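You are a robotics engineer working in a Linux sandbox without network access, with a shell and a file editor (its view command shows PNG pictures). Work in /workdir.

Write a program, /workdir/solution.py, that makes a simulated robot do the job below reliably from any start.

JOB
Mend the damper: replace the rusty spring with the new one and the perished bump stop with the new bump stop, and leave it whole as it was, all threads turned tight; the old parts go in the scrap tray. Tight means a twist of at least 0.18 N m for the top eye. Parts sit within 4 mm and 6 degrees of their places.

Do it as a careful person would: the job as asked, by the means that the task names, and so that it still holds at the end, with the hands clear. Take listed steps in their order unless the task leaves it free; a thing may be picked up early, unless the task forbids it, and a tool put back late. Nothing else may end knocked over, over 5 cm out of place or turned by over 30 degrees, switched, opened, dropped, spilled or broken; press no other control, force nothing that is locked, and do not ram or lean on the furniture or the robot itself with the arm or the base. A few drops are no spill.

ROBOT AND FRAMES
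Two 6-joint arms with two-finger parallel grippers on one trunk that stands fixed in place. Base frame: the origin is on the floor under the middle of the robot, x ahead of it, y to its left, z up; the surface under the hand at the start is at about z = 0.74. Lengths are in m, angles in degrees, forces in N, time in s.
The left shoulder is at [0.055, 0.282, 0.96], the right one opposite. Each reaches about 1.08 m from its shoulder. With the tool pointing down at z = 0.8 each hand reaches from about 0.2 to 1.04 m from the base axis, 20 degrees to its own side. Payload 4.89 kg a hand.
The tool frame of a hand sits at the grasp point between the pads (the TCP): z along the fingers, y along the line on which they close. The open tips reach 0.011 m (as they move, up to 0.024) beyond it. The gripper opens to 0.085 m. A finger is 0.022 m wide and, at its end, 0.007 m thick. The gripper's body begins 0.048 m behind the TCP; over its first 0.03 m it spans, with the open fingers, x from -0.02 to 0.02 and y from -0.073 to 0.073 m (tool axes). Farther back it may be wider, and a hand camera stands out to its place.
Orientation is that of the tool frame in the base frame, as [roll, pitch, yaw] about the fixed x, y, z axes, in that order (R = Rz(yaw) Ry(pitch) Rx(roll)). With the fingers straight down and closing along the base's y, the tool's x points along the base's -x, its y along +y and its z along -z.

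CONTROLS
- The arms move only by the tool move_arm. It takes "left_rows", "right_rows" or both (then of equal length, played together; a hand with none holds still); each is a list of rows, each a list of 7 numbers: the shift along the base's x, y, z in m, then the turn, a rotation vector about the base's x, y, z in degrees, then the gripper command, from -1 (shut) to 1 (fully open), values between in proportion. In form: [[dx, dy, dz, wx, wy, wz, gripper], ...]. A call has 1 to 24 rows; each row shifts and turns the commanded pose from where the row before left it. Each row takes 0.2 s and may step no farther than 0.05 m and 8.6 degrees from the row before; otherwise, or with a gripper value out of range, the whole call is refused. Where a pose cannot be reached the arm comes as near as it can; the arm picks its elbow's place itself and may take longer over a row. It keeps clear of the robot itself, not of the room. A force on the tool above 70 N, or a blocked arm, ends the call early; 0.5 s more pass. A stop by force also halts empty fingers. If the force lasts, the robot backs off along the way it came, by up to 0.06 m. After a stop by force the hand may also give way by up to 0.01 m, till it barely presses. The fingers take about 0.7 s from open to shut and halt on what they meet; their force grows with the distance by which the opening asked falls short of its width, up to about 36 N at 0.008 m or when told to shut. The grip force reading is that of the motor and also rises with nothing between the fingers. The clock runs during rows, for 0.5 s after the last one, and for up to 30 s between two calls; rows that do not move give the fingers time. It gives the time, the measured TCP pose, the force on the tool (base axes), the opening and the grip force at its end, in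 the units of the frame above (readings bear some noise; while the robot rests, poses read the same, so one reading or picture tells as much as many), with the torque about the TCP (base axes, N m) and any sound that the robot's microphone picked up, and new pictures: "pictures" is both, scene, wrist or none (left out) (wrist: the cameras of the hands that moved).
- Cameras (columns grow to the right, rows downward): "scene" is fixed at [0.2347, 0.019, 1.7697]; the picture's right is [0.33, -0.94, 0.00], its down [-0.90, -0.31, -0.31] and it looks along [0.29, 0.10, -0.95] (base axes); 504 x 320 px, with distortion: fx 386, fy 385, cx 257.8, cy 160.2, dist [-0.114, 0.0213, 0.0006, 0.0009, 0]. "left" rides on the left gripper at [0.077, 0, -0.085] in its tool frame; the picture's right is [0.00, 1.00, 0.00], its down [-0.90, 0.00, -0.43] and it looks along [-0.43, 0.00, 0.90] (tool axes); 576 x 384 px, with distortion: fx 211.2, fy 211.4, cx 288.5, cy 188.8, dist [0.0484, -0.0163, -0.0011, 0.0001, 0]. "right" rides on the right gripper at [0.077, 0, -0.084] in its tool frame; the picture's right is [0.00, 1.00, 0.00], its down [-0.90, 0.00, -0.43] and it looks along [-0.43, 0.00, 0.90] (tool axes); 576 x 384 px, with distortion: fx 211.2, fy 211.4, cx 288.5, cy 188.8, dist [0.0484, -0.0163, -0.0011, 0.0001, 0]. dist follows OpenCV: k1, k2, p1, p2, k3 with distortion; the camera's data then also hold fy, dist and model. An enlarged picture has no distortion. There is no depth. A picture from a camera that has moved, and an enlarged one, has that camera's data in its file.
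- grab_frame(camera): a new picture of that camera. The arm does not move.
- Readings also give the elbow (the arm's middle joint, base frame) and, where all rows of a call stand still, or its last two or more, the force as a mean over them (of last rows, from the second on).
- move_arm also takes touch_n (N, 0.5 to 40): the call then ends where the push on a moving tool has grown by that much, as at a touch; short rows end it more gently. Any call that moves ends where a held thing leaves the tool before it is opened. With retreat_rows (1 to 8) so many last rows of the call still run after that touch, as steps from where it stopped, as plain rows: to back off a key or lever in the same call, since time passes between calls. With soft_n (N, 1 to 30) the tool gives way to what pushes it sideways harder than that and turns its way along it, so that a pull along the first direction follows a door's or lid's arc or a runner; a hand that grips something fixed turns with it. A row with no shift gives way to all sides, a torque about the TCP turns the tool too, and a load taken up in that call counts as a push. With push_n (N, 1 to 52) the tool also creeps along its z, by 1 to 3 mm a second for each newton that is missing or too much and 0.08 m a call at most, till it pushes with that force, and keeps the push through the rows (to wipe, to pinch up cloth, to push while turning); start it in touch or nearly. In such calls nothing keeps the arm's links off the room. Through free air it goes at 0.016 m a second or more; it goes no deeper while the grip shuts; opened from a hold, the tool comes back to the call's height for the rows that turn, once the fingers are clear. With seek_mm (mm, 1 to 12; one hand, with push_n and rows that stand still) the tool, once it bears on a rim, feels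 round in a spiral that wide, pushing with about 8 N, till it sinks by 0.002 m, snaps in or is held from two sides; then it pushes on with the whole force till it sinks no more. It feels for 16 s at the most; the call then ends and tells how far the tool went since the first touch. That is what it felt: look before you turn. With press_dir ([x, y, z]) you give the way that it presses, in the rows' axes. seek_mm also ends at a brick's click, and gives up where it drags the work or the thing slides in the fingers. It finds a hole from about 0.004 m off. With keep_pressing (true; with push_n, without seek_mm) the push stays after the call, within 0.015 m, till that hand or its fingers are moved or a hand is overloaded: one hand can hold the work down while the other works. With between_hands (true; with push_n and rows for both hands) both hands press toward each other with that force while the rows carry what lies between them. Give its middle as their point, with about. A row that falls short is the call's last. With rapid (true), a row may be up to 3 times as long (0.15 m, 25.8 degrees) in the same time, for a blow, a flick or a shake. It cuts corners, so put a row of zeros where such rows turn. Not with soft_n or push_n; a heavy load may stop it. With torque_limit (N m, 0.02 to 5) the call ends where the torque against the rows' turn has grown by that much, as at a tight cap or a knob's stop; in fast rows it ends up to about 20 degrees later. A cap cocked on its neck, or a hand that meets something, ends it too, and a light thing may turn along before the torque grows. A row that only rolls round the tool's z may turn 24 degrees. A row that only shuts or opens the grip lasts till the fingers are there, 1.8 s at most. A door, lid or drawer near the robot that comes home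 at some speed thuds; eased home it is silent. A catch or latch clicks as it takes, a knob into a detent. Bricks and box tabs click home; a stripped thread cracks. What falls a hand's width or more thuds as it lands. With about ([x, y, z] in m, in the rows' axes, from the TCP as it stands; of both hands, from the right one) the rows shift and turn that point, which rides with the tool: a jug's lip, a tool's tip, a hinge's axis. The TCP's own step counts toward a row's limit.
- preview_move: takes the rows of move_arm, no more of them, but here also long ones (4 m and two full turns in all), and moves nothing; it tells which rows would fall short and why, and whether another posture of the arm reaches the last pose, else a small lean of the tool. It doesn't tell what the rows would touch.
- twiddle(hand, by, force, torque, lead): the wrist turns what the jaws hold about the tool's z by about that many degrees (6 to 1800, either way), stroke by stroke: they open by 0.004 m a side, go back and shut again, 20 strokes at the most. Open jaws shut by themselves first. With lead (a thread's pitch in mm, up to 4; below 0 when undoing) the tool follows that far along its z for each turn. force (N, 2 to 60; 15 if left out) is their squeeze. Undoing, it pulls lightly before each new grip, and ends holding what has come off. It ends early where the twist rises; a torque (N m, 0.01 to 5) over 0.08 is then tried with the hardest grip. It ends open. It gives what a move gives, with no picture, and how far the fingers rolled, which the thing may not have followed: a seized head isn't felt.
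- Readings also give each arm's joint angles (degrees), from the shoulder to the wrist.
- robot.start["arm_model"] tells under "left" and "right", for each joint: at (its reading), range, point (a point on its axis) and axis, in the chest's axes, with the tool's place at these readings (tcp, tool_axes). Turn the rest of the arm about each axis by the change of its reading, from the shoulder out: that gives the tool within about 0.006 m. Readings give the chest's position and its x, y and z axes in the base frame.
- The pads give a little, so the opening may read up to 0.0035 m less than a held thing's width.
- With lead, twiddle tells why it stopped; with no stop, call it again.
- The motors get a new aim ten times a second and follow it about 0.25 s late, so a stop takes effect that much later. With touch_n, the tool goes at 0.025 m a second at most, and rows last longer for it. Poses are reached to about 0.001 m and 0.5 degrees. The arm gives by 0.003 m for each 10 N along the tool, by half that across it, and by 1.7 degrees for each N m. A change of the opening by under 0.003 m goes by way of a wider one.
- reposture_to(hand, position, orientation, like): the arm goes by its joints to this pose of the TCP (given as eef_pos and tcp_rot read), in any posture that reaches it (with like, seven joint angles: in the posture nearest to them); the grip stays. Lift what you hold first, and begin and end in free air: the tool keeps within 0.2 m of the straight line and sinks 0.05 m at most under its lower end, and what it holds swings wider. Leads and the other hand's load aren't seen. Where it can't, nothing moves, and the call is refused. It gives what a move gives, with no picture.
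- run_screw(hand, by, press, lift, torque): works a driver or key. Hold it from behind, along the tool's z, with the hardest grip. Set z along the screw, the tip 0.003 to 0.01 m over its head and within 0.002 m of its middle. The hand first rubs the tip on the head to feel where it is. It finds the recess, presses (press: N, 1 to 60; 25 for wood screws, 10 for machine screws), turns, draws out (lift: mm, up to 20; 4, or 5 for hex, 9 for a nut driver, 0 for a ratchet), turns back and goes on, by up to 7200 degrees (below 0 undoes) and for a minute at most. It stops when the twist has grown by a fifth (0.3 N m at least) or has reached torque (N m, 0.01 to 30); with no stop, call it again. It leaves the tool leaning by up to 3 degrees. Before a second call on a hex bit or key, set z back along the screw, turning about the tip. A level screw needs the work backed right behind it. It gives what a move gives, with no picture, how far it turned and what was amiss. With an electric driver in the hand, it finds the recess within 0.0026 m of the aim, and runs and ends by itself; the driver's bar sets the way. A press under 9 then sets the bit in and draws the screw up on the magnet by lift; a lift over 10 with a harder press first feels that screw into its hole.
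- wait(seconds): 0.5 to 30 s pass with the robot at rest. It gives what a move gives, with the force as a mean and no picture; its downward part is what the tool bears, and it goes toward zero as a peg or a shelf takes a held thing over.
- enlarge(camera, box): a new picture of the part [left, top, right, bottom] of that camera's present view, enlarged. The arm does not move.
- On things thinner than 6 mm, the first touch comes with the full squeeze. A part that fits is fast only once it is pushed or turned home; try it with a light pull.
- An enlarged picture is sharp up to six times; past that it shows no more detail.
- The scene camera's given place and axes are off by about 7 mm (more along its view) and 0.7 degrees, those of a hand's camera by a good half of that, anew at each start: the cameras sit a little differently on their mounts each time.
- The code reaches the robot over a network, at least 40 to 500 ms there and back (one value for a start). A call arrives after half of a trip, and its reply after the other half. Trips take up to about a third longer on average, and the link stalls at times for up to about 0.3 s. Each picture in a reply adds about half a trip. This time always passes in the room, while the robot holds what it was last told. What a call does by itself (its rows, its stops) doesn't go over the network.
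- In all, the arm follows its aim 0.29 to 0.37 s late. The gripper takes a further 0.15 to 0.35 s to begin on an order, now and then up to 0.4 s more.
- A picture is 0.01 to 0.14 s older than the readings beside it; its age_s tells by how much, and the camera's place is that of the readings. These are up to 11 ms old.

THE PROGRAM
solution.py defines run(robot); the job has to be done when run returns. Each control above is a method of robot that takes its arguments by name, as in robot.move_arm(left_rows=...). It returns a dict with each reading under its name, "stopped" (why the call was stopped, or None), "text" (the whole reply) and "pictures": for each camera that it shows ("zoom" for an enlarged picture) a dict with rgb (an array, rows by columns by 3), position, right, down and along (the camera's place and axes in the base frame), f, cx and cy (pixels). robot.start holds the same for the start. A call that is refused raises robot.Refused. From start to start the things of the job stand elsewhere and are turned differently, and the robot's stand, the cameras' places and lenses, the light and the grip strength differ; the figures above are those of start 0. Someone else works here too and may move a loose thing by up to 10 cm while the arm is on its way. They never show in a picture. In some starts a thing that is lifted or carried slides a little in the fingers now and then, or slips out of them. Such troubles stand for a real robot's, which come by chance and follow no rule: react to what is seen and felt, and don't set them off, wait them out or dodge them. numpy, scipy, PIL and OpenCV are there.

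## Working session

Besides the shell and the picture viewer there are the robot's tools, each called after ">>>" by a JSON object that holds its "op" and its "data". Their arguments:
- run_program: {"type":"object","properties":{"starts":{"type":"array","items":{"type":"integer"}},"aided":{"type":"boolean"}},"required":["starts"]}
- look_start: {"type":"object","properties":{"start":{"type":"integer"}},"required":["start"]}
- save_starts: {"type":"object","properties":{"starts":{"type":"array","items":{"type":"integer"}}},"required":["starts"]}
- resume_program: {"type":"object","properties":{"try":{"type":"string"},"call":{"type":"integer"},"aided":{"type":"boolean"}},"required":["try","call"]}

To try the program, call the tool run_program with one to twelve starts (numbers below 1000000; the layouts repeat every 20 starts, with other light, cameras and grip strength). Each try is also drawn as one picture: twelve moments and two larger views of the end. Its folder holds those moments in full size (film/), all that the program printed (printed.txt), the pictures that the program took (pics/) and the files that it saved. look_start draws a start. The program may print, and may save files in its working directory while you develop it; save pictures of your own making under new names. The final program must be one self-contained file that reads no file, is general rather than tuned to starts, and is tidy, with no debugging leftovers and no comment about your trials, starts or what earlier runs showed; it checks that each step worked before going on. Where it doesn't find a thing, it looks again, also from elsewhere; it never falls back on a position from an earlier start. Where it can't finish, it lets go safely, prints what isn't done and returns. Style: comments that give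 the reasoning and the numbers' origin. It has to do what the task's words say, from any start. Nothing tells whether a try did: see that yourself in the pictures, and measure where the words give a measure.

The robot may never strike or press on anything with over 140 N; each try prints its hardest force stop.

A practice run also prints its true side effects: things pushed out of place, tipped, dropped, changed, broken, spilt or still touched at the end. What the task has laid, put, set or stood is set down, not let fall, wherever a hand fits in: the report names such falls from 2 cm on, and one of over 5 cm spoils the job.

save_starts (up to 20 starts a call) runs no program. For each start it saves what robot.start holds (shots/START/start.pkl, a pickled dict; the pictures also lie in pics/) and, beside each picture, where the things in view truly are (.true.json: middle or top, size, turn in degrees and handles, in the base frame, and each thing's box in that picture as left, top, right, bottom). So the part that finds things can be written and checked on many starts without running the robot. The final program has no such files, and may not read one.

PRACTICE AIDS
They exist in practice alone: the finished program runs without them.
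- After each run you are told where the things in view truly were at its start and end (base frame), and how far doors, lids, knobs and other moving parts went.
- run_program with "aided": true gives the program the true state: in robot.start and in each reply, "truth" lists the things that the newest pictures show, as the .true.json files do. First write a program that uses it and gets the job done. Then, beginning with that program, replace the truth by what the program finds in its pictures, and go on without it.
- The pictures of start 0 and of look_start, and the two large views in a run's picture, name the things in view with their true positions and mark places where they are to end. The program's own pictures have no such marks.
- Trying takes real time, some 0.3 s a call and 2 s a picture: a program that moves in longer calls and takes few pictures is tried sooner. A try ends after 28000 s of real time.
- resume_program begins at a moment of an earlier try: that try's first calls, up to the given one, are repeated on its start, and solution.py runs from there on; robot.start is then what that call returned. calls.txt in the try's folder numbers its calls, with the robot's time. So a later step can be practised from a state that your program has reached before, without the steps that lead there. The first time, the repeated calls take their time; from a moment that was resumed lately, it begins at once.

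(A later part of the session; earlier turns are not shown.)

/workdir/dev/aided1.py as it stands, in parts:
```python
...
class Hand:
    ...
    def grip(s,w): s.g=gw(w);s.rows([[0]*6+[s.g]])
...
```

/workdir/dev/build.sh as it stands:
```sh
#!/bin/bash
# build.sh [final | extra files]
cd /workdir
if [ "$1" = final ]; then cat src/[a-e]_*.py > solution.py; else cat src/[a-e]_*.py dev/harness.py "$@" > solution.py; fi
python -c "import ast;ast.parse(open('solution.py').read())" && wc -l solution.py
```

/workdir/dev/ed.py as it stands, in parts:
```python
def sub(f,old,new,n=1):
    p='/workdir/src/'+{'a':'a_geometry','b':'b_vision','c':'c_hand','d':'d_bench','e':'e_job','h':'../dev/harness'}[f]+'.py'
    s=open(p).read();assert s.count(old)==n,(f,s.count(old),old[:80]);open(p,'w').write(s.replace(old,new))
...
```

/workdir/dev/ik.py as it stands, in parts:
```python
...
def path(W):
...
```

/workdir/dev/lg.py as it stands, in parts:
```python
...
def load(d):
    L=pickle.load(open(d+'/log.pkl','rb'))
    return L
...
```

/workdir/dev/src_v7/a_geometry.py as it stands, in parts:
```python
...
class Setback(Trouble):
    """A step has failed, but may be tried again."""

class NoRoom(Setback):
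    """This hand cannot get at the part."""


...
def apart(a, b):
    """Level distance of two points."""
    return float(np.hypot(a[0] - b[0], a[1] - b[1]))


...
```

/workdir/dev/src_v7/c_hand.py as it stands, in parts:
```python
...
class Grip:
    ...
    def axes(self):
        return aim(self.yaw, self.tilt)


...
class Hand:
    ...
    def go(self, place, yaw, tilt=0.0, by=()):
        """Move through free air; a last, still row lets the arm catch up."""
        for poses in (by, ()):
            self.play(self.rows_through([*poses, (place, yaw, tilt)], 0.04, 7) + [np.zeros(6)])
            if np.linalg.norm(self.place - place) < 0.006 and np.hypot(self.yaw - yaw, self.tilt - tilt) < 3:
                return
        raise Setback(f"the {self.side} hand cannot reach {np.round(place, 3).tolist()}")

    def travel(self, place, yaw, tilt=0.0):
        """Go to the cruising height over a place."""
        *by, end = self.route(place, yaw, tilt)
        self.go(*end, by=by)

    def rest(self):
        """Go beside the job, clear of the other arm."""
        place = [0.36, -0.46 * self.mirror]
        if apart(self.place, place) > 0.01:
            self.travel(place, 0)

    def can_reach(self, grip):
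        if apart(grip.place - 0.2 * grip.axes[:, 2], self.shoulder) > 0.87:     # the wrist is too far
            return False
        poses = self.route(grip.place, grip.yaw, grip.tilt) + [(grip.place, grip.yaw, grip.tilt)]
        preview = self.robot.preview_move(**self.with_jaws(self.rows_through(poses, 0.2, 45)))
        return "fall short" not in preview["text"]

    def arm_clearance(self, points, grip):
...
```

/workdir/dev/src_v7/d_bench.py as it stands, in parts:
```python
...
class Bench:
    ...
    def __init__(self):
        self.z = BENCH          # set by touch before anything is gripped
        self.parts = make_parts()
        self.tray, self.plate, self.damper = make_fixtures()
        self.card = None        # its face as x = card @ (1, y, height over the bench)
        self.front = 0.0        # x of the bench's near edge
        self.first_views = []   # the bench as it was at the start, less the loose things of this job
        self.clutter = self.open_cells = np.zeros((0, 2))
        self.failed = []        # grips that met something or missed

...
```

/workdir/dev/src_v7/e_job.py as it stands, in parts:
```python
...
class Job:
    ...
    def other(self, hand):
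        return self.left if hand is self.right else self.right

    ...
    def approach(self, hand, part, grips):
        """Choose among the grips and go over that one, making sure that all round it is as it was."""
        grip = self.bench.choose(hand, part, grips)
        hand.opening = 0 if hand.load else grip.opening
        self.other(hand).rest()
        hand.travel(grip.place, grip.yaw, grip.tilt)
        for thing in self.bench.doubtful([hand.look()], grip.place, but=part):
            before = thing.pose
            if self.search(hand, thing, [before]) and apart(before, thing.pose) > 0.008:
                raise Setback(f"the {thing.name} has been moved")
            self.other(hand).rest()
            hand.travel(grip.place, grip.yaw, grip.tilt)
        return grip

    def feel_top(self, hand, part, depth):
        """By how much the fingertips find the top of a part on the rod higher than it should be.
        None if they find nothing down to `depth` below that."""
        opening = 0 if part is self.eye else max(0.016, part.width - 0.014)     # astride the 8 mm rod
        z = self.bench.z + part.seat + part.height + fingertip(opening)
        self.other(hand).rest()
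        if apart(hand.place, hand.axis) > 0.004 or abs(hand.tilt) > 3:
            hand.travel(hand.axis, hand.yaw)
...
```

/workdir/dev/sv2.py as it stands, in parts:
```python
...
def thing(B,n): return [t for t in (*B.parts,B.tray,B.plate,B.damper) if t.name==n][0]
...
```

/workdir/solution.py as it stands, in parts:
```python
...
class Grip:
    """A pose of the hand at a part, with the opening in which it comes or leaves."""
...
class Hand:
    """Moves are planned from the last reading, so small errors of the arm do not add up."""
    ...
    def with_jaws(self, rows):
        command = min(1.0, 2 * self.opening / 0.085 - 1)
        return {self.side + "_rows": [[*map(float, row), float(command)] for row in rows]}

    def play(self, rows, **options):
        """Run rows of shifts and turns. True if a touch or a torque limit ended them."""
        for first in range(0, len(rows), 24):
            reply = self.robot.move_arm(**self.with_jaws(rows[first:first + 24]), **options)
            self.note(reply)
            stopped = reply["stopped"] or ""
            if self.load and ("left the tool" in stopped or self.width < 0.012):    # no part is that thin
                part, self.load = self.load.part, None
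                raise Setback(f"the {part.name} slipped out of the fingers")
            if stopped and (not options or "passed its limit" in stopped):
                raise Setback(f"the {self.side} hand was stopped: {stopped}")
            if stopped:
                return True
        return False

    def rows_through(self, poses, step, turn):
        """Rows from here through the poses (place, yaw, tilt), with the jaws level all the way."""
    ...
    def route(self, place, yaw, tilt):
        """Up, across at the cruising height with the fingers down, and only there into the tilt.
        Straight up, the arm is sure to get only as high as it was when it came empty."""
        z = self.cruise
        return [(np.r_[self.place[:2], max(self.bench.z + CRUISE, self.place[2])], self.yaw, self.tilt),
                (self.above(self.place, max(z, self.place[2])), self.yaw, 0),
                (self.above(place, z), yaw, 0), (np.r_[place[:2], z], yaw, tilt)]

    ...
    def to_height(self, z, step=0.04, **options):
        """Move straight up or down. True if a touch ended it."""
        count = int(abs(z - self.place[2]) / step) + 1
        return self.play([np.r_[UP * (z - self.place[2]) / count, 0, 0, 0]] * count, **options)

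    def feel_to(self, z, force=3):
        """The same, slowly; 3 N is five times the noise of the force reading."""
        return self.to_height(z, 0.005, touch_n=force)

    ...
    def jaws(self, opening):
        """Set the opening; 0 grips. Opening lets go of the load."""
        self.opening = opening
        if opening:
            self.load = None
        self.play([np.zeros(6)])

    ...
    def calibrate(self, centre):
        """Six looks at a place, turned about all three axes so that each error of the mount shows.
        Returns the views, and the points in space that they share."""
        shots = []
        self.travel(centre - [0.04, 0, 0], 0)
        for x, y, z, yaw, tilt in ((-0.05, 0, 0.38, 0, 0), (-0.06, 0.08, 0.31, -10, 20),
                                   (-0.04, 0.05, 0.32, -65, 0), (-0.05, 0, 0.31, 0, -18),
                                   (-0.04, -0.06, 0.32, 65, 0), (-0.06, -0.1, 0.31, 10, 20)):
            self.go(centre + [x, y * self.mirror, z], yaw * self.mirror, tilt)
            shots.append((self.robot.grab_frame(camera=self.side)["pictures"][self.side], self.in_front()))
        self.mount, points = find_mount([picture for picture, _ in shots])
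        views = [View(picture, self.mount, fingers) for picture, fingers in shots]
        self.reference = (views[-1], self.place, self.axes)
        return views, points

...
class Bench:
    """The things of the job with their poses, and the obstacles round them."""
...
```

```bash
cd /workdir && cat src/[a-e]_*.py > solution.py && cat >> solution.py <<'E'

def run(robot):
    robot.start.setdefault("arm_model", {"left": {}, "right": {}})
    h=Hand(robot,"right",Bench());h.opening=0
    print('at',h.place,h.yaw,h.tilt,h.width,robot.start['right_joint angles'])
    poses=h.route(np.array([.56,-.2,.77]),90,h.tilt)
    for n in (1,2,3,4):
        rows=h.rows_through(poses[:n],.2,45)
        t=robot.preview_move(**h.with_jaws(rows))['text']
        print(n,np.round(np.r_[poses[n-1]],3),len(rows),t[:600].replace('\n',' | '))
E
```

```text
(no output)
```

>>> {"op": "resume_program", "data": {"try": "048_start225", "call": 280}}

```text
start 225: the program ran to its end; ended at 546 s after 4 calls; force stops 0; side effects: dp stop is still touched; picture: runs/049_start225/film.png
truly, at the start (base frame, m): new bump stop middle [0.747, 0.038, 0.75], turned 26.0 degrees; new spring middle [0.64, -0.193, 0.799], turned -42.0 degrees; blue shroud middle [0.655, -0.015, 0.893], turned -90.0 degrees; top eye middle [0.655, -0.015, 0.952], turned -90.0 degrees; rusty spring middle [0.655, -0.015, 0.861], turned -90.0 degrees; scrap top [0.592, 0.156, 0.744], turned -100.0 degrees
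truly, at the end (base frame, m): new bump stop middle [0.746, 0.038, 0.791], turned 25.0 degrees; new spring middle [0.64, -0.193, 0.799], turned -42.0 degrees; spring guide middle [0.526, -0.015, 0.748], turned 48.0 degrees; blue shroud middle [0.55, -0.126, 0.779], turned 48.0 degrees; top eye middle [0.729, -0.149, 0.761], turned -75.0 degrees; rusty spring middle [0.567, 0.164, 0.761], turned 81.0 degrees; perished bump stop middle [0.659, 0.146, 0.754], turned -145.0 degrees; scrap top [0.592, 0.156, 0.744], turned -100.0 degrees; scrap tray middle [0.592, 0.156, 0.755], turned -100.0 degrees; damper leaflet middle [0.952, -0.075, 0.873], turned -85.0 degrees; plug cap middle [0.655, 0.35, 0.764], turned -90.0 degrees; head nut middle [0.59, 0.34, 0.749], turned -90.0 degrees; reed valve middle [0.735, 0.385, 0.771], turned -90.0 degrees; head nut middle [0.59, 0.44, 0.749], turned -90.0 degrees; head nut middle [0.59, 0.49, 0.749], turned -90.0 degrees; head nut middle [0.59, 0.39, 0.749], turned -90.0 degrees
at [0.7467 0.0408 0.808 ] 74.80000000000001 -15.099999999999996 0.022 [27.8, 64.5, 0.0, 37.7, 91.8, 101.1, -46.1]
1 [ 7.47e-01  4.10e-02  1.02e+00  7.48e+01 -1.51e+01] 2 right hand would fall short: row 2 (row 2: joint 3 at its end (1 is at the shoulder); short by 0.023 m and 0.0 degrees; no clear posture reaches the last pose from here; it does with the tool turned by [8.0, -13.0, 3.0] degrees about the base axes)
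2 [7.47e-01 4.10e-02 1.02e+00 7.48e+01 0.00e+00] 3 right hand would fall short: row 2 (row 2: joint 3 at its end (1 is at the shoulder); short by 0.023 m and 0.0 degrees; another posture of the arm reaches the last pose)
3 [ 0.56 -0.2   1.02 90.    0.  ] 5 right hand would fall short: row 2 (row 2: joint 3 at its end (1 is at the shoulder); short by 0.023 m and 0.0 degrees; another posture of the arm reaches the last pose)
4 [  0.56  -0.2    1.02  90.   -15.1 ] 6 right hand would fall short: row 2 (row 2: joint 3 at its end (1 is at the shoulder); short by 0.023 m and 0.0 degrees; another posture of the arm reaches the last pose)
```

```bash
cd /workdir && cp dev/final_v7.py solution.py
```

```text
(no output)
```

```bash
cd /workdir && cmp solution.py dev/final_v7.py && echo restored; awk '{print $1,$2,$4}' runs/048_start225/calls.txt | sed -n '252,281p' | tr '\n' ';' | sed 's/move_arm/M/g; s/preview_move/P/g; s/grab_frame/G/g; s/enlarge/E/g'; echo; python - <<'E'
import json,numpy as np
for n in ('300_zoom','302_zoom','310_right','316_zoom','322_zoom'):
    c=json.load(open(f'/workdir/runs/048_start225/pics/{n}.json'))
    r,d,a=map(np.array,(c['right'],c['down'],c['along']))
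    x=-.9*d-.43*a;z=-.43*d+.9*a
    tcp=np.array(c['position'])-.077*x+.084*z
    print(n,tcp.round(3),'z axis',z.round(2),'yaw',np.degrees(np.arctan2(-r[0],r[1])).round(1))
E
grep -n -E "choose right new bump stop|take right new bump stop" runs/046_start185/out.txt runs/*_start1[246]5/out.txt 2>/dev/null | cut -c1-170
```

```text
restored
252 498.7 E;253 503.1 M;254 503.3 E;255 507.6 M;256 512.5 M;257 512.8 E;258 517.2 M;259 517.4 E;260 518.4 P;261 518.6 P;262 518.9 P;263 519.1 P;264 519.3 P;265 522.4 M;266 522.6 G;267 524.5 M;268 525.6 M;269 526.8 M;270 527.9 M;271 531.8 M;272 531.9 E;273 533.1 M;274 536.2 M;275 537.3 M;276 538.4 M;277 539.5 M;278 539.7 E;279 541.5 M;280 544.3 M;281 544.6 P;
300_zoom [0.724 0.056 1.018] z axis [-0.  0. -1.] yaw -45.0
302_zoom [0.727 0.019 1.024] z axis [-0.  0. -1.] yaw 44.9
310_right [0.746 0.039 1.021] z axis [-0.05 -0.21 -0.97] yaw 75.4
316_zoom [0.749 0.04  0.823] z axis [-0.07 -0.25 -0.96] yaw 75.4
322_zoom [0.747 0.041 0.769] z axis [-0.07 -0.25 -0.96] yaw 74.9
runs/046_start185/out.txt:34: 489.0 #246    choose right new bump stop -> G([750.2  34.  767.8] y-45 t-15 o44 d-15 p0)  
runs/046_start185/out.txt:35: 513.3 #261   take right new bump stop ->  w 0.021 
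runs/046_start185/out.txt:36: 513.3 #262   choose right new bump stop -> G([ 470.4 -187.5  767.8] y90 t-15 o40 d0 p1)  
runs/046_start185/out.txt:39: 556.7 #283    choose right new bump stop -> G([ 470.3 -194.4  765.9] y45 t0 o44 d0 p1)  
runs/046_start185/out.txt:40: 577.0 #295   take right new bump stop ->  w 0.0205 
runs/032_start125/out.txt:31: 492.1 #261    choose right new bump stop -> G([750.2  35.3 767.9] y-45 t-15 o44 d-15 p0)  
runs/032_start125/out.txt:32: 515.5 #276   take right new bump stop ->  w 0.0203 
runs/032_start125/out.txt:33: 515.5 #277   choose right new bump stop -> G([ 455.9 -266.5  767.9] y90 t-15 o40 d0 p1)  
runs/032_start125/out.txt:44: 587.4 #314    choose right new bump stop -> G([434.2  68.9 765.9] y2 t0 o44 d0 p0)  
runs/032_start125/out.txt:45: 609.9 #327   take right new bump stop ->  w 0.0206 
runs/032_start125/out.txt:46: 609.9 #328   choose right new bump stop -> G([ 452.1 -268.5  765.9] y165 t0 o40 d0 p1)  
runs/032_start125/out.txt:49: 651.6 #347    choose right new bump stop -> G([ 447.8 -266.6  768.2] y-14 t30 o44 d-60 p0)  
runs/032_start125/out.txt:50: 677.4 #363   take right new bump stop ->  w 0.0203 
runs/032_start125/out.txt:51: 677.4 #364   choose right new bump stop -> G([ 493.7 -247.4  760. ] y135 t-60 o40 d0 p1)  
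runs/032_start125/out.txt:54: 724.8 #386    choose right new bump stop -> G([ 507.9 -259.7  766. ] y45 t0 o44 d0 p1)  
runs/032_start125/out.txt:55: 746.8 #401   take right new bump stop ->  w 0.0206 
runs/037_start145/out.txt:34: 518.6 #278    choose right new bump stop -> G([748.   40.6 767.7] y90 t-15 o44 d-15 p0)  
runs/037_start145/out.txt:35: 543.3 #291   take right new bump stop ->  w 0.0202 
runs/037_start145/out.txt:36: 543.3 #292   choose right new bump stop -> G([ 469.8 -172.   767.7] y90 t-15 o40 d0 p1)  
runs/037_start145/out.txt:39: 580.4 #309    choose right new bump stop -> G([ 470.9 -175.   765.8] y45 t0 o44 d0 p1)  
runs/037_start145/out.txt:40: 604.9 #325   take right new bump stop ->  w 0.0206 
runs/040_start165/out.txt:34: 475.7 #254    choose right new bump stop -> G([748.1  41.3 767.8] y90 t-15 o44 d-15 p0)  
runs/040_start165/out.txt:35: 499.4 #268   take right new bump stop ->  w 0.0206 
runs/040_start165/out.txt:36: 499.4 #269   choose right new bump stop -> G([ 460.8 -262.   767.8] y90 t-15 o40 d0 p1)  
runs/040_start165/out.txt:39: 535.4 #286    choose right new bump stop -> G([ 462.1 -265.2  765.9] y45 t0 o44 d0 p1)  
runs/040_start165/out.txt:40: 558.8 #302   take right new bump stop ->  w 0.0202 
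runs/040_start165/out.txt:49: 600.0 #325    choose right new bump stop -> G([ 623.  -110.8  765.9] y-45 t0 o44 d0 p1)  
runs/040_start165/out.txt:50: 623.6 #341   take right new bump stop ->  w 0.0202 
```

```bash
cd /workdir && grep -l "cannot reach" runs/0[2-4]*/out.txt runs/0[2-4]*/printed.txt 2>/dev/null | head -20; grep -h "cannot reach" runs/0[3-4]*/out.txt | sort | uniq -c | head; cat dev/ed.py; python - <<'E'
import sys;sys.path.insert(0,'dev')
from ed import sub
sub('src/c_hand.py','''    def can_reach(self, grip):
        if apart(grip.place - 0.2 * grip.axes[:, 2], self.shoulder) > 0.87:     # the wrist is too far
            return False
        poses = self.route(grip.place, grip.yaw, grip.tilt) + [(grip.place, grip.yaw, grip.tilt)]
''','''    def can_reach(self, grip):
        """The route's first leg is left out: at the edge of the reach it may end a little low, which
        does no harm and says nothing about the grip."""
        if apart(grip.place - 0.2 * grip.axes[:, 2], self.shoulder) > 0.87:     # the wrist is too far
            return False
        poses = self.route(grip.place, grip.yaw, grip.tilt)[1:] + [(grip.place, grip.yaw, grip.tilt)]
''')
E
grep -n "route(" src/*.py
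```

```text
runs/031_start105/out.txt
runs/041_start162/out.txt
runs/041_start162/printed.txt
     10 Going on after a setback: the right hand cannot reach [0.486, 0.356, 1.02].
     14 Going on after a setback: the right hand cannot reach [0.529, 0.325, 1.02].
def sub(f,old,new,n=1):
    p='/workdir/src/'+{'a':'a_geometry','b':'b_vision','c':'c_hand','d':'d_bench','e':'e_job','h':'../dev/harness'}[f]+'.py'
    s=open(p).read();assert s.count(old)==n,(f,s.count(old),old[:80]);open(p,'w').write(s.replace(old,new))
def cut(f,start,end,new):
    p='/workdir/src/'+{'a':'a_geometry','b':'b_vision','c':'c_hand','d':'d_bench','e':'e_job','h':'../dev/harness'}[f]+'.py'
    s=open(p).read();assert s.count(start)==1,(f,s.count(start),start);i=s.index(start);j=s.index(end,i+1) if end else len(s);open(p,'w').write(s[:i]+new+s[j:])
src/c_hand.py:125:    def route(self, place, yaw, tilt):
src/c_hand.py:143:        *by, end = self.route(place, yaw, tilt)
src/c_hand.py:155:        poses = self.route(grip.place, grip.yaw, grip.tilt) + [(grip.place, grip.yaw, grip.tilt)]Traceback (most recent call last):
  File "<stdin>", line 3, in <module>
  File "/workdir/dev/ed.py", line 2, in sub
    p='/workdir/src/'+{'a':'a_geometry','b':'b_vision','c':'c_hand','d':'d_bench','e':'e_job','h':'../dev/harness'}[f]+'.py'
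                      ~~~~~~~~~~~~~~~~~~~~~~~~~~~~~~~~~~~~~~~~~~~~~~~~~~~~~~~~~~~~~~~~~~~~~~~~~~~~~~~~~~~~~~~~~~~~~^^^
KeyError: 'src/c_hand.py'
```

```bash
cd /workdir && python - <<'E'
import sys;sys.path.insert(0,'dev')
from ed import sub
sub('c','''    def can_reach(self, grip):
        if apart(grip.place - 0.2 * grip.axes[:, 2], self.shoulder) > 0.87:     # the wrist is too far
            return False
        poses = self.route(grip.place, grip.yaw, grip.tilt) + [(grip.place, grip.yaw, grip.tilt)]
''','''    def can_reach(self, grip):
        """The route's first leg is left out: at the edge of the reach it may end a little low, which
        does no harm and says nothing about the grip."""
        if apart(grip.place - 0.2 * grip.axes[:, 2], self.shoulder) > 0.87:     # the wrist is too far
            return False
        poses = self.route(grip.place, grip.yaw, grip.tilt)[1:] + [(grip.place, grip.yaw, grip.tilt)]
''')
sub('c','''        raise Setback(f"the {self.side} hand cannot reach''','''        raise OutOfReach(f"the {self.side} hand cannot reach''')
sub('a','''class NoRoom(Setback):
''','''class OutOfReach(Setback):
    """A move has ended short of its pose."""


class NoRoom(Setback):
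''')
sub('e','''        hand.opening = 0 if hand.load else grip.opening
        self.other(hand).rest()
        hand.travel(grip.place, grip.yaw, grip.tilt)
''','''        hand.opening = 0 if hand.load else grip.opening
        self.go_over(hand, grip)
''')
sub('e','''                raise Setback(f"the {thing.name} has been moved")
            self.other(hand).rest()
            hand.travel(grip.place, grip.yaw, grip.tilt)
        return grip
''','''                raise Setback(f"the {thing.name} has been moved")
            self.go_over(hand, grip)
        return grip

    def go_over(self, hand, grip):
        self.other(hand).rest()
        try:
            hand.travel(grip.place, grip.yaw, grip.tilt)
        except OutOfReach:      # at the edge of its reach the arm may do less than the preview says
            self.bench.failed.append(grip)
            raise
''')
sub('d','''# grips that met something or missed''','''# grips that met something, missed or were not reached''')
E
awk 'length>118' src/*.py; diff <(cat dev/src_v7/[a-e]_*.py) <(cat src/[a-e]_*.py) | grep -c '^[<>]'; dev/build.sh
```

```text
26
1673 solution.py
```

>>> {"op": "run_program", "data": {"starts": [225,45,65,85,47,67], "aided": true}}

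```text
start 225: the program ran to its end; ended at 1033 s after 527 calls; force stops 0; side effects: none; picture: runs/050_start225/film.png
truly, at the start (base frame, m): new bump stop middle [0.747, 0.038, 0.75], turned 26.0 degrees; new spring middle [0.64, -0.193, 0.799], turned -42.0 degrees; blue shroud middle [0.655, -0.015, 0.893], turned -90.0 degrees; top eye middle [0.655, -0.015, 0.952], turned -90.0 degrees; rusty spring middle [0.655, -0.015, 0.861], turned -90.0 degrees; scrap top [0.592, 0.156, 0.744], turned -100.0 degrees
truly, at the end (base frame, m): new bump stop middle [0.656, -0.014, 0.885], turned -158.0 degrees; new spring middle [0.654, -0.015, 0.861], turned 88.0 degrees; spring guide middle [0.654, -0.015, 0.92], turned -160.0 degrees; blue shroud middle [0.655, -0.015, 0.893], turned 178.0 degrees; top eye middle [0.655, -0.015, 0.952], turned -89.0 degrees; rusty spring middle [0.569, 0.164, 0.761], turned 81.0 degrees; perished bump stop middle [0.66, 0.145, 0.754], turned -144.0 degrees; scrap top [0.592, 0.156, 0.744], turned -100.0 degrees; rubber bush middle [0.575, -0.415, 0.751], turned -90.0 degrees; head nut middle [0.59, 0.44, 0.749], turned -90.0 degrees; head nut middle [0.59, 0.49, 0.749], turned -90.0 degrees; head nut middle [0.59, 0.39, 0.749], turned -90.0 degrees; rubber bush middle [0.575, -0.355, 0.751], turned -90.0 degrees; head nut middle [0.59, 0.34, 0.749], turned -90.0 degrees; wheel hub middle [0.625, -0.545, 0.768], turned -90.0 degrees; rubber bush middle [0.633, -0.415, 0.751], turned -90.0 degrees
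The top eye is tightened to 0.37 N m.
The damper is mended and the old parts are in the tray.

start 45: the program ran to its end; ended at 1392 s after 698 calls; force stops 0; side effects: none; picture: runs/050_start45/film.png
truly, at the start (base frame, m): new bump stop middle [0.748, 0.038, 0.75], turned 26.0 degrees; new spring middle [0.64, -0.194, 0.799], turned -42.0 degrees; blue shroud middle [0.655, -0.015, 0.893], turned -90.0 degrees; top eye middle [0.655, -0.015, 0.952], turned -90.0 degrees; rusty spring middle [0.655, -0.015, 0.861], turned -90.0 degrees; scrap top [0.592, 0.156, 0.744], turned -100.0 degrees; rubber bush middle [0.575, -0.355, 0.751], turned -90.0 degrees
truly, at the end (base frame, m): new bump stop middle [0.655, -0.015, 0.885], turned 81.0 degrees; new spring middle [0.656, -0.015, 0.861], turned 89.0 degrees; spring guide middle [0.655, -0.015, 0.92], turned -179.0 degrees; blue shroud middle [0.656, -0.015, 0.893], turned 28.0 degrees; top eye middle [0.655, -0.015, 0.952], turned -91.0 degrees; rusty spring middle [0.569, 0.162, 0.761], turned 81.0 degrees; perished bump stop middle [0.662, 0.143, 0.754], turned -165.0 degrees; scrap top [0.592, 0.156, 0.744], turned -100.0 degrees; rubber bush middle [0.575, -0.415, 0.751], turned -90.0 degrees; head nut middle [0.59, 0.44, 0.749], turned -90.0 degrees; head nut middle [0.59, 0.49, 0.749], turned -90.0 degrees; rubber bush middle [0.575, -0.355, 0.751], turned -90.0 degrees; head nut middle [0.59, 0.39, 0.749], turned -90.0 degrees; head nut middle [0.59, 0.34, 0.749], turned -90.0 degrees; wheel hub middle [0.625, -0.545, 0.768], turned -90.0 degrees; rubber bush middle [0.633, -0.415, 0.751], turned -90.0 degrees
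the shroud slipped out of the fingers.
The top eye is tightened to 0.41 N m.
The damper is mended and the old parts are in the tray.

start 65: the program ran to its end; ended at 1126 s after 567 calls; force stops 0; side effects: none; picture: runs/050_start65/film.png
truly, at the start (base frame, m): new bump stop middle [0.747, 0.038, 0.75], turned 26.0 degrees; new spring middle [0.64, -0.193, 0.799], turned -42.0 degrees; blue shroud middle [0.655, -0.015, 0.893], turned -90.0 degrees; top eye middle [0.655, -0.015, 0.952], turned -90.0 degrees; rusty spring middle [0.655, -0.015, 0.861], turned -90.0 degrees; scrap top [0.592, 0.156, 0.744], turned -100.0 degrees
truly, at the end (base frame, m): new bump stop middle [0.656, -0.015, 0.885], turned 71.0 degrees; new spring middle [0.656, -0.015, 0.861], turned 90.0 degrees; spring guide middle [0.655, -0.015, 0.92], turned -179.0 degrees; blue shroud middle [0.655, -0.016, 0.893], turned 179.0 degrees; top eye middle [0.655, -0.015, 0.952], turned -90.0 degrees; rusty spring middle [0.568, 0.166, 0.761], turned 81.0 degrees; perished bump stop middle [0.661, 0.145, 0.754], turned -145.0 degrees; scrap top [0.592, 0.156, 0.744], turned -100.0 degrees; rubber bush middle [0.575, -0.415, 0.751], turned -90.0 degrees; head nut middle [0.59, 0.44, 0.749], turned -90.0 degrees; head nut middle [0.59, 0.49, 0.749], turned -90.0 degrees; head nut middle [0.59, 0.39, 0.749], turned -90.0 degrees; rubber bush middle [0.575, -0.355, 0.751], turned -90.0 degrees; head nut middle [0.59, 0.34, 0.749], turned -90.0 degrees; wheel hub middle [0.625, -0.545, 0.768], turned -90.0 degrees; rubber bush middle [0.633, -0.415, 0.751], turned -90.0 degrees
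The top eye is tightened to 0.50 N m.
The damper is mended and the old parts are in the tray.

start 85: the program ran to its end; ended at 1063 s after 614 calls; force stops 0; side effects: none; picture: runs/050_start85/film.png
truly, at the start (base frame, m): new bump stop middle [0.748, 0.038, 0.75], turned 26.0 degrees; new spring middle [0.64, -0.194, 0.799], turned -42.0 degrees; blue shroud middle [0.655, -0.015, 0.893], turned -90.0 degrees; top eye middle [0.655, -0.015, 0.952], turned -90.0 degrees; rusty spring middle [0.655, -0.015, 0.861], turned -90.0 degrees; scrap top [0.592, 0.156, 0.744], turned -100.0 degrees; head nut middle [0.59, 0.34, 0.749], turned -90.0 degrees; plug cap middle [0.655, 0.35, 0.764], turned -90.0 degrees; scrap tray middle [0.592, 0.156, 0.755], turned -100.0 degrees
truly, at the end (base frame, m): new bump stop middle [0.655, -0.015, 0.885], turned -17.0 degrees; new spring middle [0.655, -0.016, 0.861], turned 89.0 degrees; spring guide middle [0.655, -0.016, 0.92], turned -176.0 degrees; blue shroud middle [0.655, -0.016, 0.893], turned -175.0 degrees; top eye middle [0.655, -0.015, 0.952], turned 91.0 degrees; rusty spring middle [0.568, 0.163, 0.761], turned 81.0 degrees; perished bump stop middle [0.661, 0.143, 0.754], turned -144.0 degrees; scrap top [0.592, 0.156, 0.744], turned -100.0 degrees; rubber bush middle [0.575, -0.415, 0.751], turned -90.0 degrees; rubber bush middle [0.575, -0.355, 0.751], turned -90.0 degrees; wheel hub middle [0.625, -0.545, 0.768], turned -90.0 degrees; rubber bush middle [0.633, -0.415, 0.751], turned -90.0 degrees; rubber bush middle [0.633, -0.355, 0.751], turned -90.0 degrees; plug cap middle [0.655, 0.35, 0.764], turned -90.0 degrees; spacer tube middle [0.695, -0.415, 0.757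], turned -90.0 degrees; spark plug middle [0.735, 0.455, 0.794], turned -90.0 degrees
the new bump stop is no longer where it was.
the right hand has no room for the new bump stop.
The top eye is tightened to 0.36 N m.
The damper is mended and the old parts are in the tray.

start 47: the program ran to its end; ended at 911 s after 487 calls; force stops 0; side effects: none; picture: runs/050_start47/film.png
truly, at the start (base frame, m): new bump stop middle [0.768, -0.043, 0.75], turned 10.0 degrees; new spring middle [0.589, -0.116, 0.799], turned -21.0 degrees; blue shroud middle [0.655, -0.015, 0.893], turned -90.0 degrees; top eye middle [0.655, -0.015, 0.952], turned -90.0 degrees; rusty spring middle [0.655, -0.015, 0.861], turned -90.0 degrees; scrap top [0.61, 0.143, 0.744], turned -86.0 degrees; head nut middle [0.59, 0.34, 0.749], turned -90.0 degrees
truly, at the end (base frame, m): new bump stop middle [0.655, -0.014, 0.885], turned 69.0 degrees; new spring middle [0.655, -0.015, 0.861], turned 119.0 degrees; spring guide middle [0.655, -0.015, 0.92], turned -168.0 degrees; blue shroud middle [0.654, -0.015, 0.893], turned -180.0 degrees; top eye middle [0.655, -0.015, 0.952], turned -91.0 degrees; rusty spring middle [0.586, 0.135, 0.761], turned 93.0 degrees; perished bump stop middle [0.68, 0.146, 0.754], turned -26.0 degrees; scrap top [0.61, 0.143, 0.744], turned -86.0 degrees; rubber bush middle [0.575, -0.415, 0.751], turned -90.0 degrees; head nut middle [0.59, 0.44, 0.749], turned -90.0 degrees; head nut middle [0.59, 0.49, 0.749], turned -90.0 degrees; rubber bush middle [0.575, -0.355, 0.751], turned -90.0 degrees; head nut middle [0.59, 0.39, 0.749], turned -90.0 degrees; head nut middle [0.59, 0.34, 0.749], turned -90.0 degrees; wheel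 hub middle [0.625, -0.545, 0.768], turned -90.0 degrees; rubber bush middle [0.633, -0.415, 0.751], turned -90.0 degrees
The top eye is tightened to 0.54 N m.
The damper is mended and the old parts are in the tray.

start 67: the program ran to its end; ended at 1324 s after 655 calls; force stops 0; side effects: none; picture: runs/050_start67/film.png
truly, at the start (base frame, m): new bump stop middle [0.768, -0.043, 0.75], turned 10.0 degrees; new spring middle [0.589, -0.116, 0.799], turned -21.0 degrees; blue shroud middle [0.655, -0.015, 0.893], turned -90.0 degrees; top eye middle [0.655, -0.015, 0.952], turned -90.0 degrees; rusty spring middle [0.655, -0.015, 0.861], turned -90.0 degrees; scrap top [0.61, 0.143, 0.744], turned -86.0 degrees; scrap tray middle [0.61, 0.143, 0.755], turned -86.0 degrees; rubber bush middle [0.575, -0.355, 0.751], turned -90.0 degrees; head nut middle [0.59, 0.34, 0.749], turned -90.0 degrees; plug cap middle [0.655, 0.35, 0.764], turned -90.0 degrees
truly, at the end (base frame, m): new bump stop middle [0.656, -0.015, 0.885], turned 76.0 degrees; new spring middle [0.655, -0.015, 0.861], turned 126.0 degrees; spring guide middle [0.654, -0.015, 0.92], turned -173.0 degrees; blue shroud middle [0.654, -0.014, 0.893], turned 178.0 degrees; top eye middle [0.655, -0.015, 0.952], turned -91.0 degrees; rusty spring middle [0.585, 0.146, 0.761], turned 94.0 degrees; perished bump stop middle [0.68, 0.148, 0.754], turned -41.0 degrees; scrap top [0.61, 0.143, 0.744], turned -86.0 degrees; rubber bush middle [0.575, -0.415, 0.751], turned -90.0 degrees; head nut middle [0.59, 0.44, 0.749], turned -90.0 degrees; head nut middle [0.59, 0.49, 0.749], turned -90.0 degrees; rubber bush middle [0.575, -0.355, 0.751], turned -90.0 degrees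; head nut middle [0.59, 0.39, 0.749], turned -90.0 degrees; head nut middle [0.59, 0.34, 0.749], turned -90.0 degrees; wheel hub middle [0.625, -0.545, 0.768], turned -90.0 degrees; rubber bush middle [0.633, -0.415, 0.751], turned -90.0 degrees
The top eye is tightened to 0.33 N m.
The top eye is tightened to 0.42 N m.
The damper is mended and the old parts are in the tray.
```

```bash
cd /workdir && for s in 225 45 65 85; do echo == $s; grep -E "choose (right|left) new bump stop" runs/050_start$s/out.txt | sed -E 's/ +/ /g' | cut -c1-130 | head -3; done; cp -r src dev/src_v8; dev/build.sh final; cp solution.py dev/final_v8.py; grep -n -i -E "truth|open\(|pickle|dev:|say\(" solution.py
```

```text
== 225
 527.0 #269 choose right new bump stop -> G([749.3 35.6 767.9] y-45 t-15 o44 d-15 p0) 
 552.3 #286 choose right new bump stop -> G([ 464.7 -256.9 767.9] y90 t-15 o40 d0 p1) 
 594.1 #305 choose right new bump stop -> G([ 464.8 -258.6 766. ] y45 t0 o44 d0 p1) 
== 45
 542.3 #273 choose right new bump stop -> G([749.3 39.9 768.1] y75 t-15 o44 d-15 p0) 
 567.6 #287 choose right new bump stop -> G([ 475.8 -172. 768.1] y90 t-15 o40 d0 p1) 
 609.3 #308 choose right new bump stop -> G([ 477.1 -175. 766.2] y45 t0 o44 d0 p1) 
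== 65
 558.9 #285 choose right new bump stop -> G([748.7 41.2 768. ] y90 t-15 o44 d-15 p0) 
 585.1 #298 choose right new bump stop -> G([ 456. -256.1 768. ] y90 t-15 o40 d0 p1) 
 627.9 #318 choose right new bump stop -> G([ 456.7 -258.1 766.1] y45 t0 o44 d0 p1) 
== 85
 487.6 #240 choose right new bump stop -> G([750.3 34.8 767.9] y-45 t-15 o44 d-15 p0) 
 576.6 #357 choose left new bump stop -> G([795.6 94.5 766. ] y-15 t0 o44 d0 p1) 
 595.3 #367 choose left new bump stop -> G([ 545.7 -129.7 766. ] y-90 t0 o40 d0 p1) 
1578 solution.py
```

```bash
cd /workdir && cp dev/final_v8.py solution.py && cat >> solution.py <<'E'

def run(robot):
    robot.start.setdefault("arm_model", {"left": {}, "right": {}})
    b=Bench();h=Hand(robot,"right",b);h.opening=0
    grips=[Grip(np.array([.466,-.258,.768]),y,-15,.04) for y in (0,45,90,135)]
    print('accepted',[h.can_reach(g) for g in grips])
    g=grips[2];h.travel(g.place,g.yaw,g.tilt);print('over it',h.place,round(h.yaw),round(h.tilt),h.width)
    h.to_height(.82);print('touch',h.feel_to(.756,2),h.place);h.jaws(.04);h.to_height(.9,.01)
E
```

```text
(no output)
```

>>> {"op": "resume_program", "data": {"try": "048_start225", "call": 280}}

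```text
start 225: the program ran to its end; ended at 562 s after 10 calls; force stops 0; side effects: none; picture: runs/051_start225/film.png
truly, at the start (base frame, m): new bump stop middle [0.747, 0.038, 0.75], turned 26.0 degrees; new spring middle [0.64, -0.193, 0.799], turned -42.0 degrees; blue shroud middle [0.655, -0.015, 0.893], turned -90.0 degrees; top eye middle [0.655, -0.015, 0.952], turned -90.0 degrees; rusty spring middle [0.655, -0.015, 0.861], turned -90.0 degrees; scrap top [0.592, 0.156, 0.744], turned -100.0 degrees
truly, at the end (base frame, m): new bump stop middle [0.467, -0.262, 0.75], turned 40.0 degrees; new spring middle [0.64, -0.193, 0.799], turned -42.0 degrees; spring guide middle [0.526, -0.015, 0.748], turned 48.0 degrees; blue shroud middle [0.55, -0.126, 0.779], turned 48.0 degrees; top eye middle [0.729, -0.149, 0.761], turned -75.0 degrees; rusty spring middle [0.567, 0.164, 0.761], turned 81.0 degrees; perished bump stop middle [0.659, 0.146, 0.754], turned -145.0 degrees; scrap top [0.592, 0.156, 0.744], turned -100.0 degrees; rubber bush middle [0.575, -0.355, 0.751], turned -90.0 degrees; rubber bush middle [0.575, -0.415, 0.751], turned -90.0 degrees; rubber bush middle [0.633, -0.355, 0.751], turned -90.0 degrees; rubber bush middle [0.633, -0.415, 0.751], turned -90.0 degrees; wheel bearing middle [0.695, -0.35, 0.745], turned -90.0 degrees; spacer tube middle [0.695, -0.415, 0.757], turned -90.0 degrees; wheel hub middle [0.625, -0.545, 0.768], turned -90.0 degrees; head nut middle [0.59, 0.44, 0.749], turned -90.0 degrees
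accepted [True, True, True, True]
over it [ 0.4663 -0.259   1.0204] 90 -15 0.022
touch True [ 0.4667 -0.2586  0.7671]
```

```bash
cd /workdir && cp dev/final_v8.py solution.py && cat src/[a-e]_*.py | cmp - solution.py && echo "final restored" && tail -14 solution.py
```

```text
final restored


def run(robot):
    job = Job(robot)
    steps = job.steps()
    try:
        while steps:
            steps[0][1]()
            steps.pop(0)
        print("The damper is mended and the old parts are in the tray.")
    except Exception as error:      # whatever the cause, the hands have to let go and draw back
        print(f"Stopped: {error}.")
        print("Not done: " + "; ".join(name for name, _ in steps) + ".")
    job.withdraw()
```

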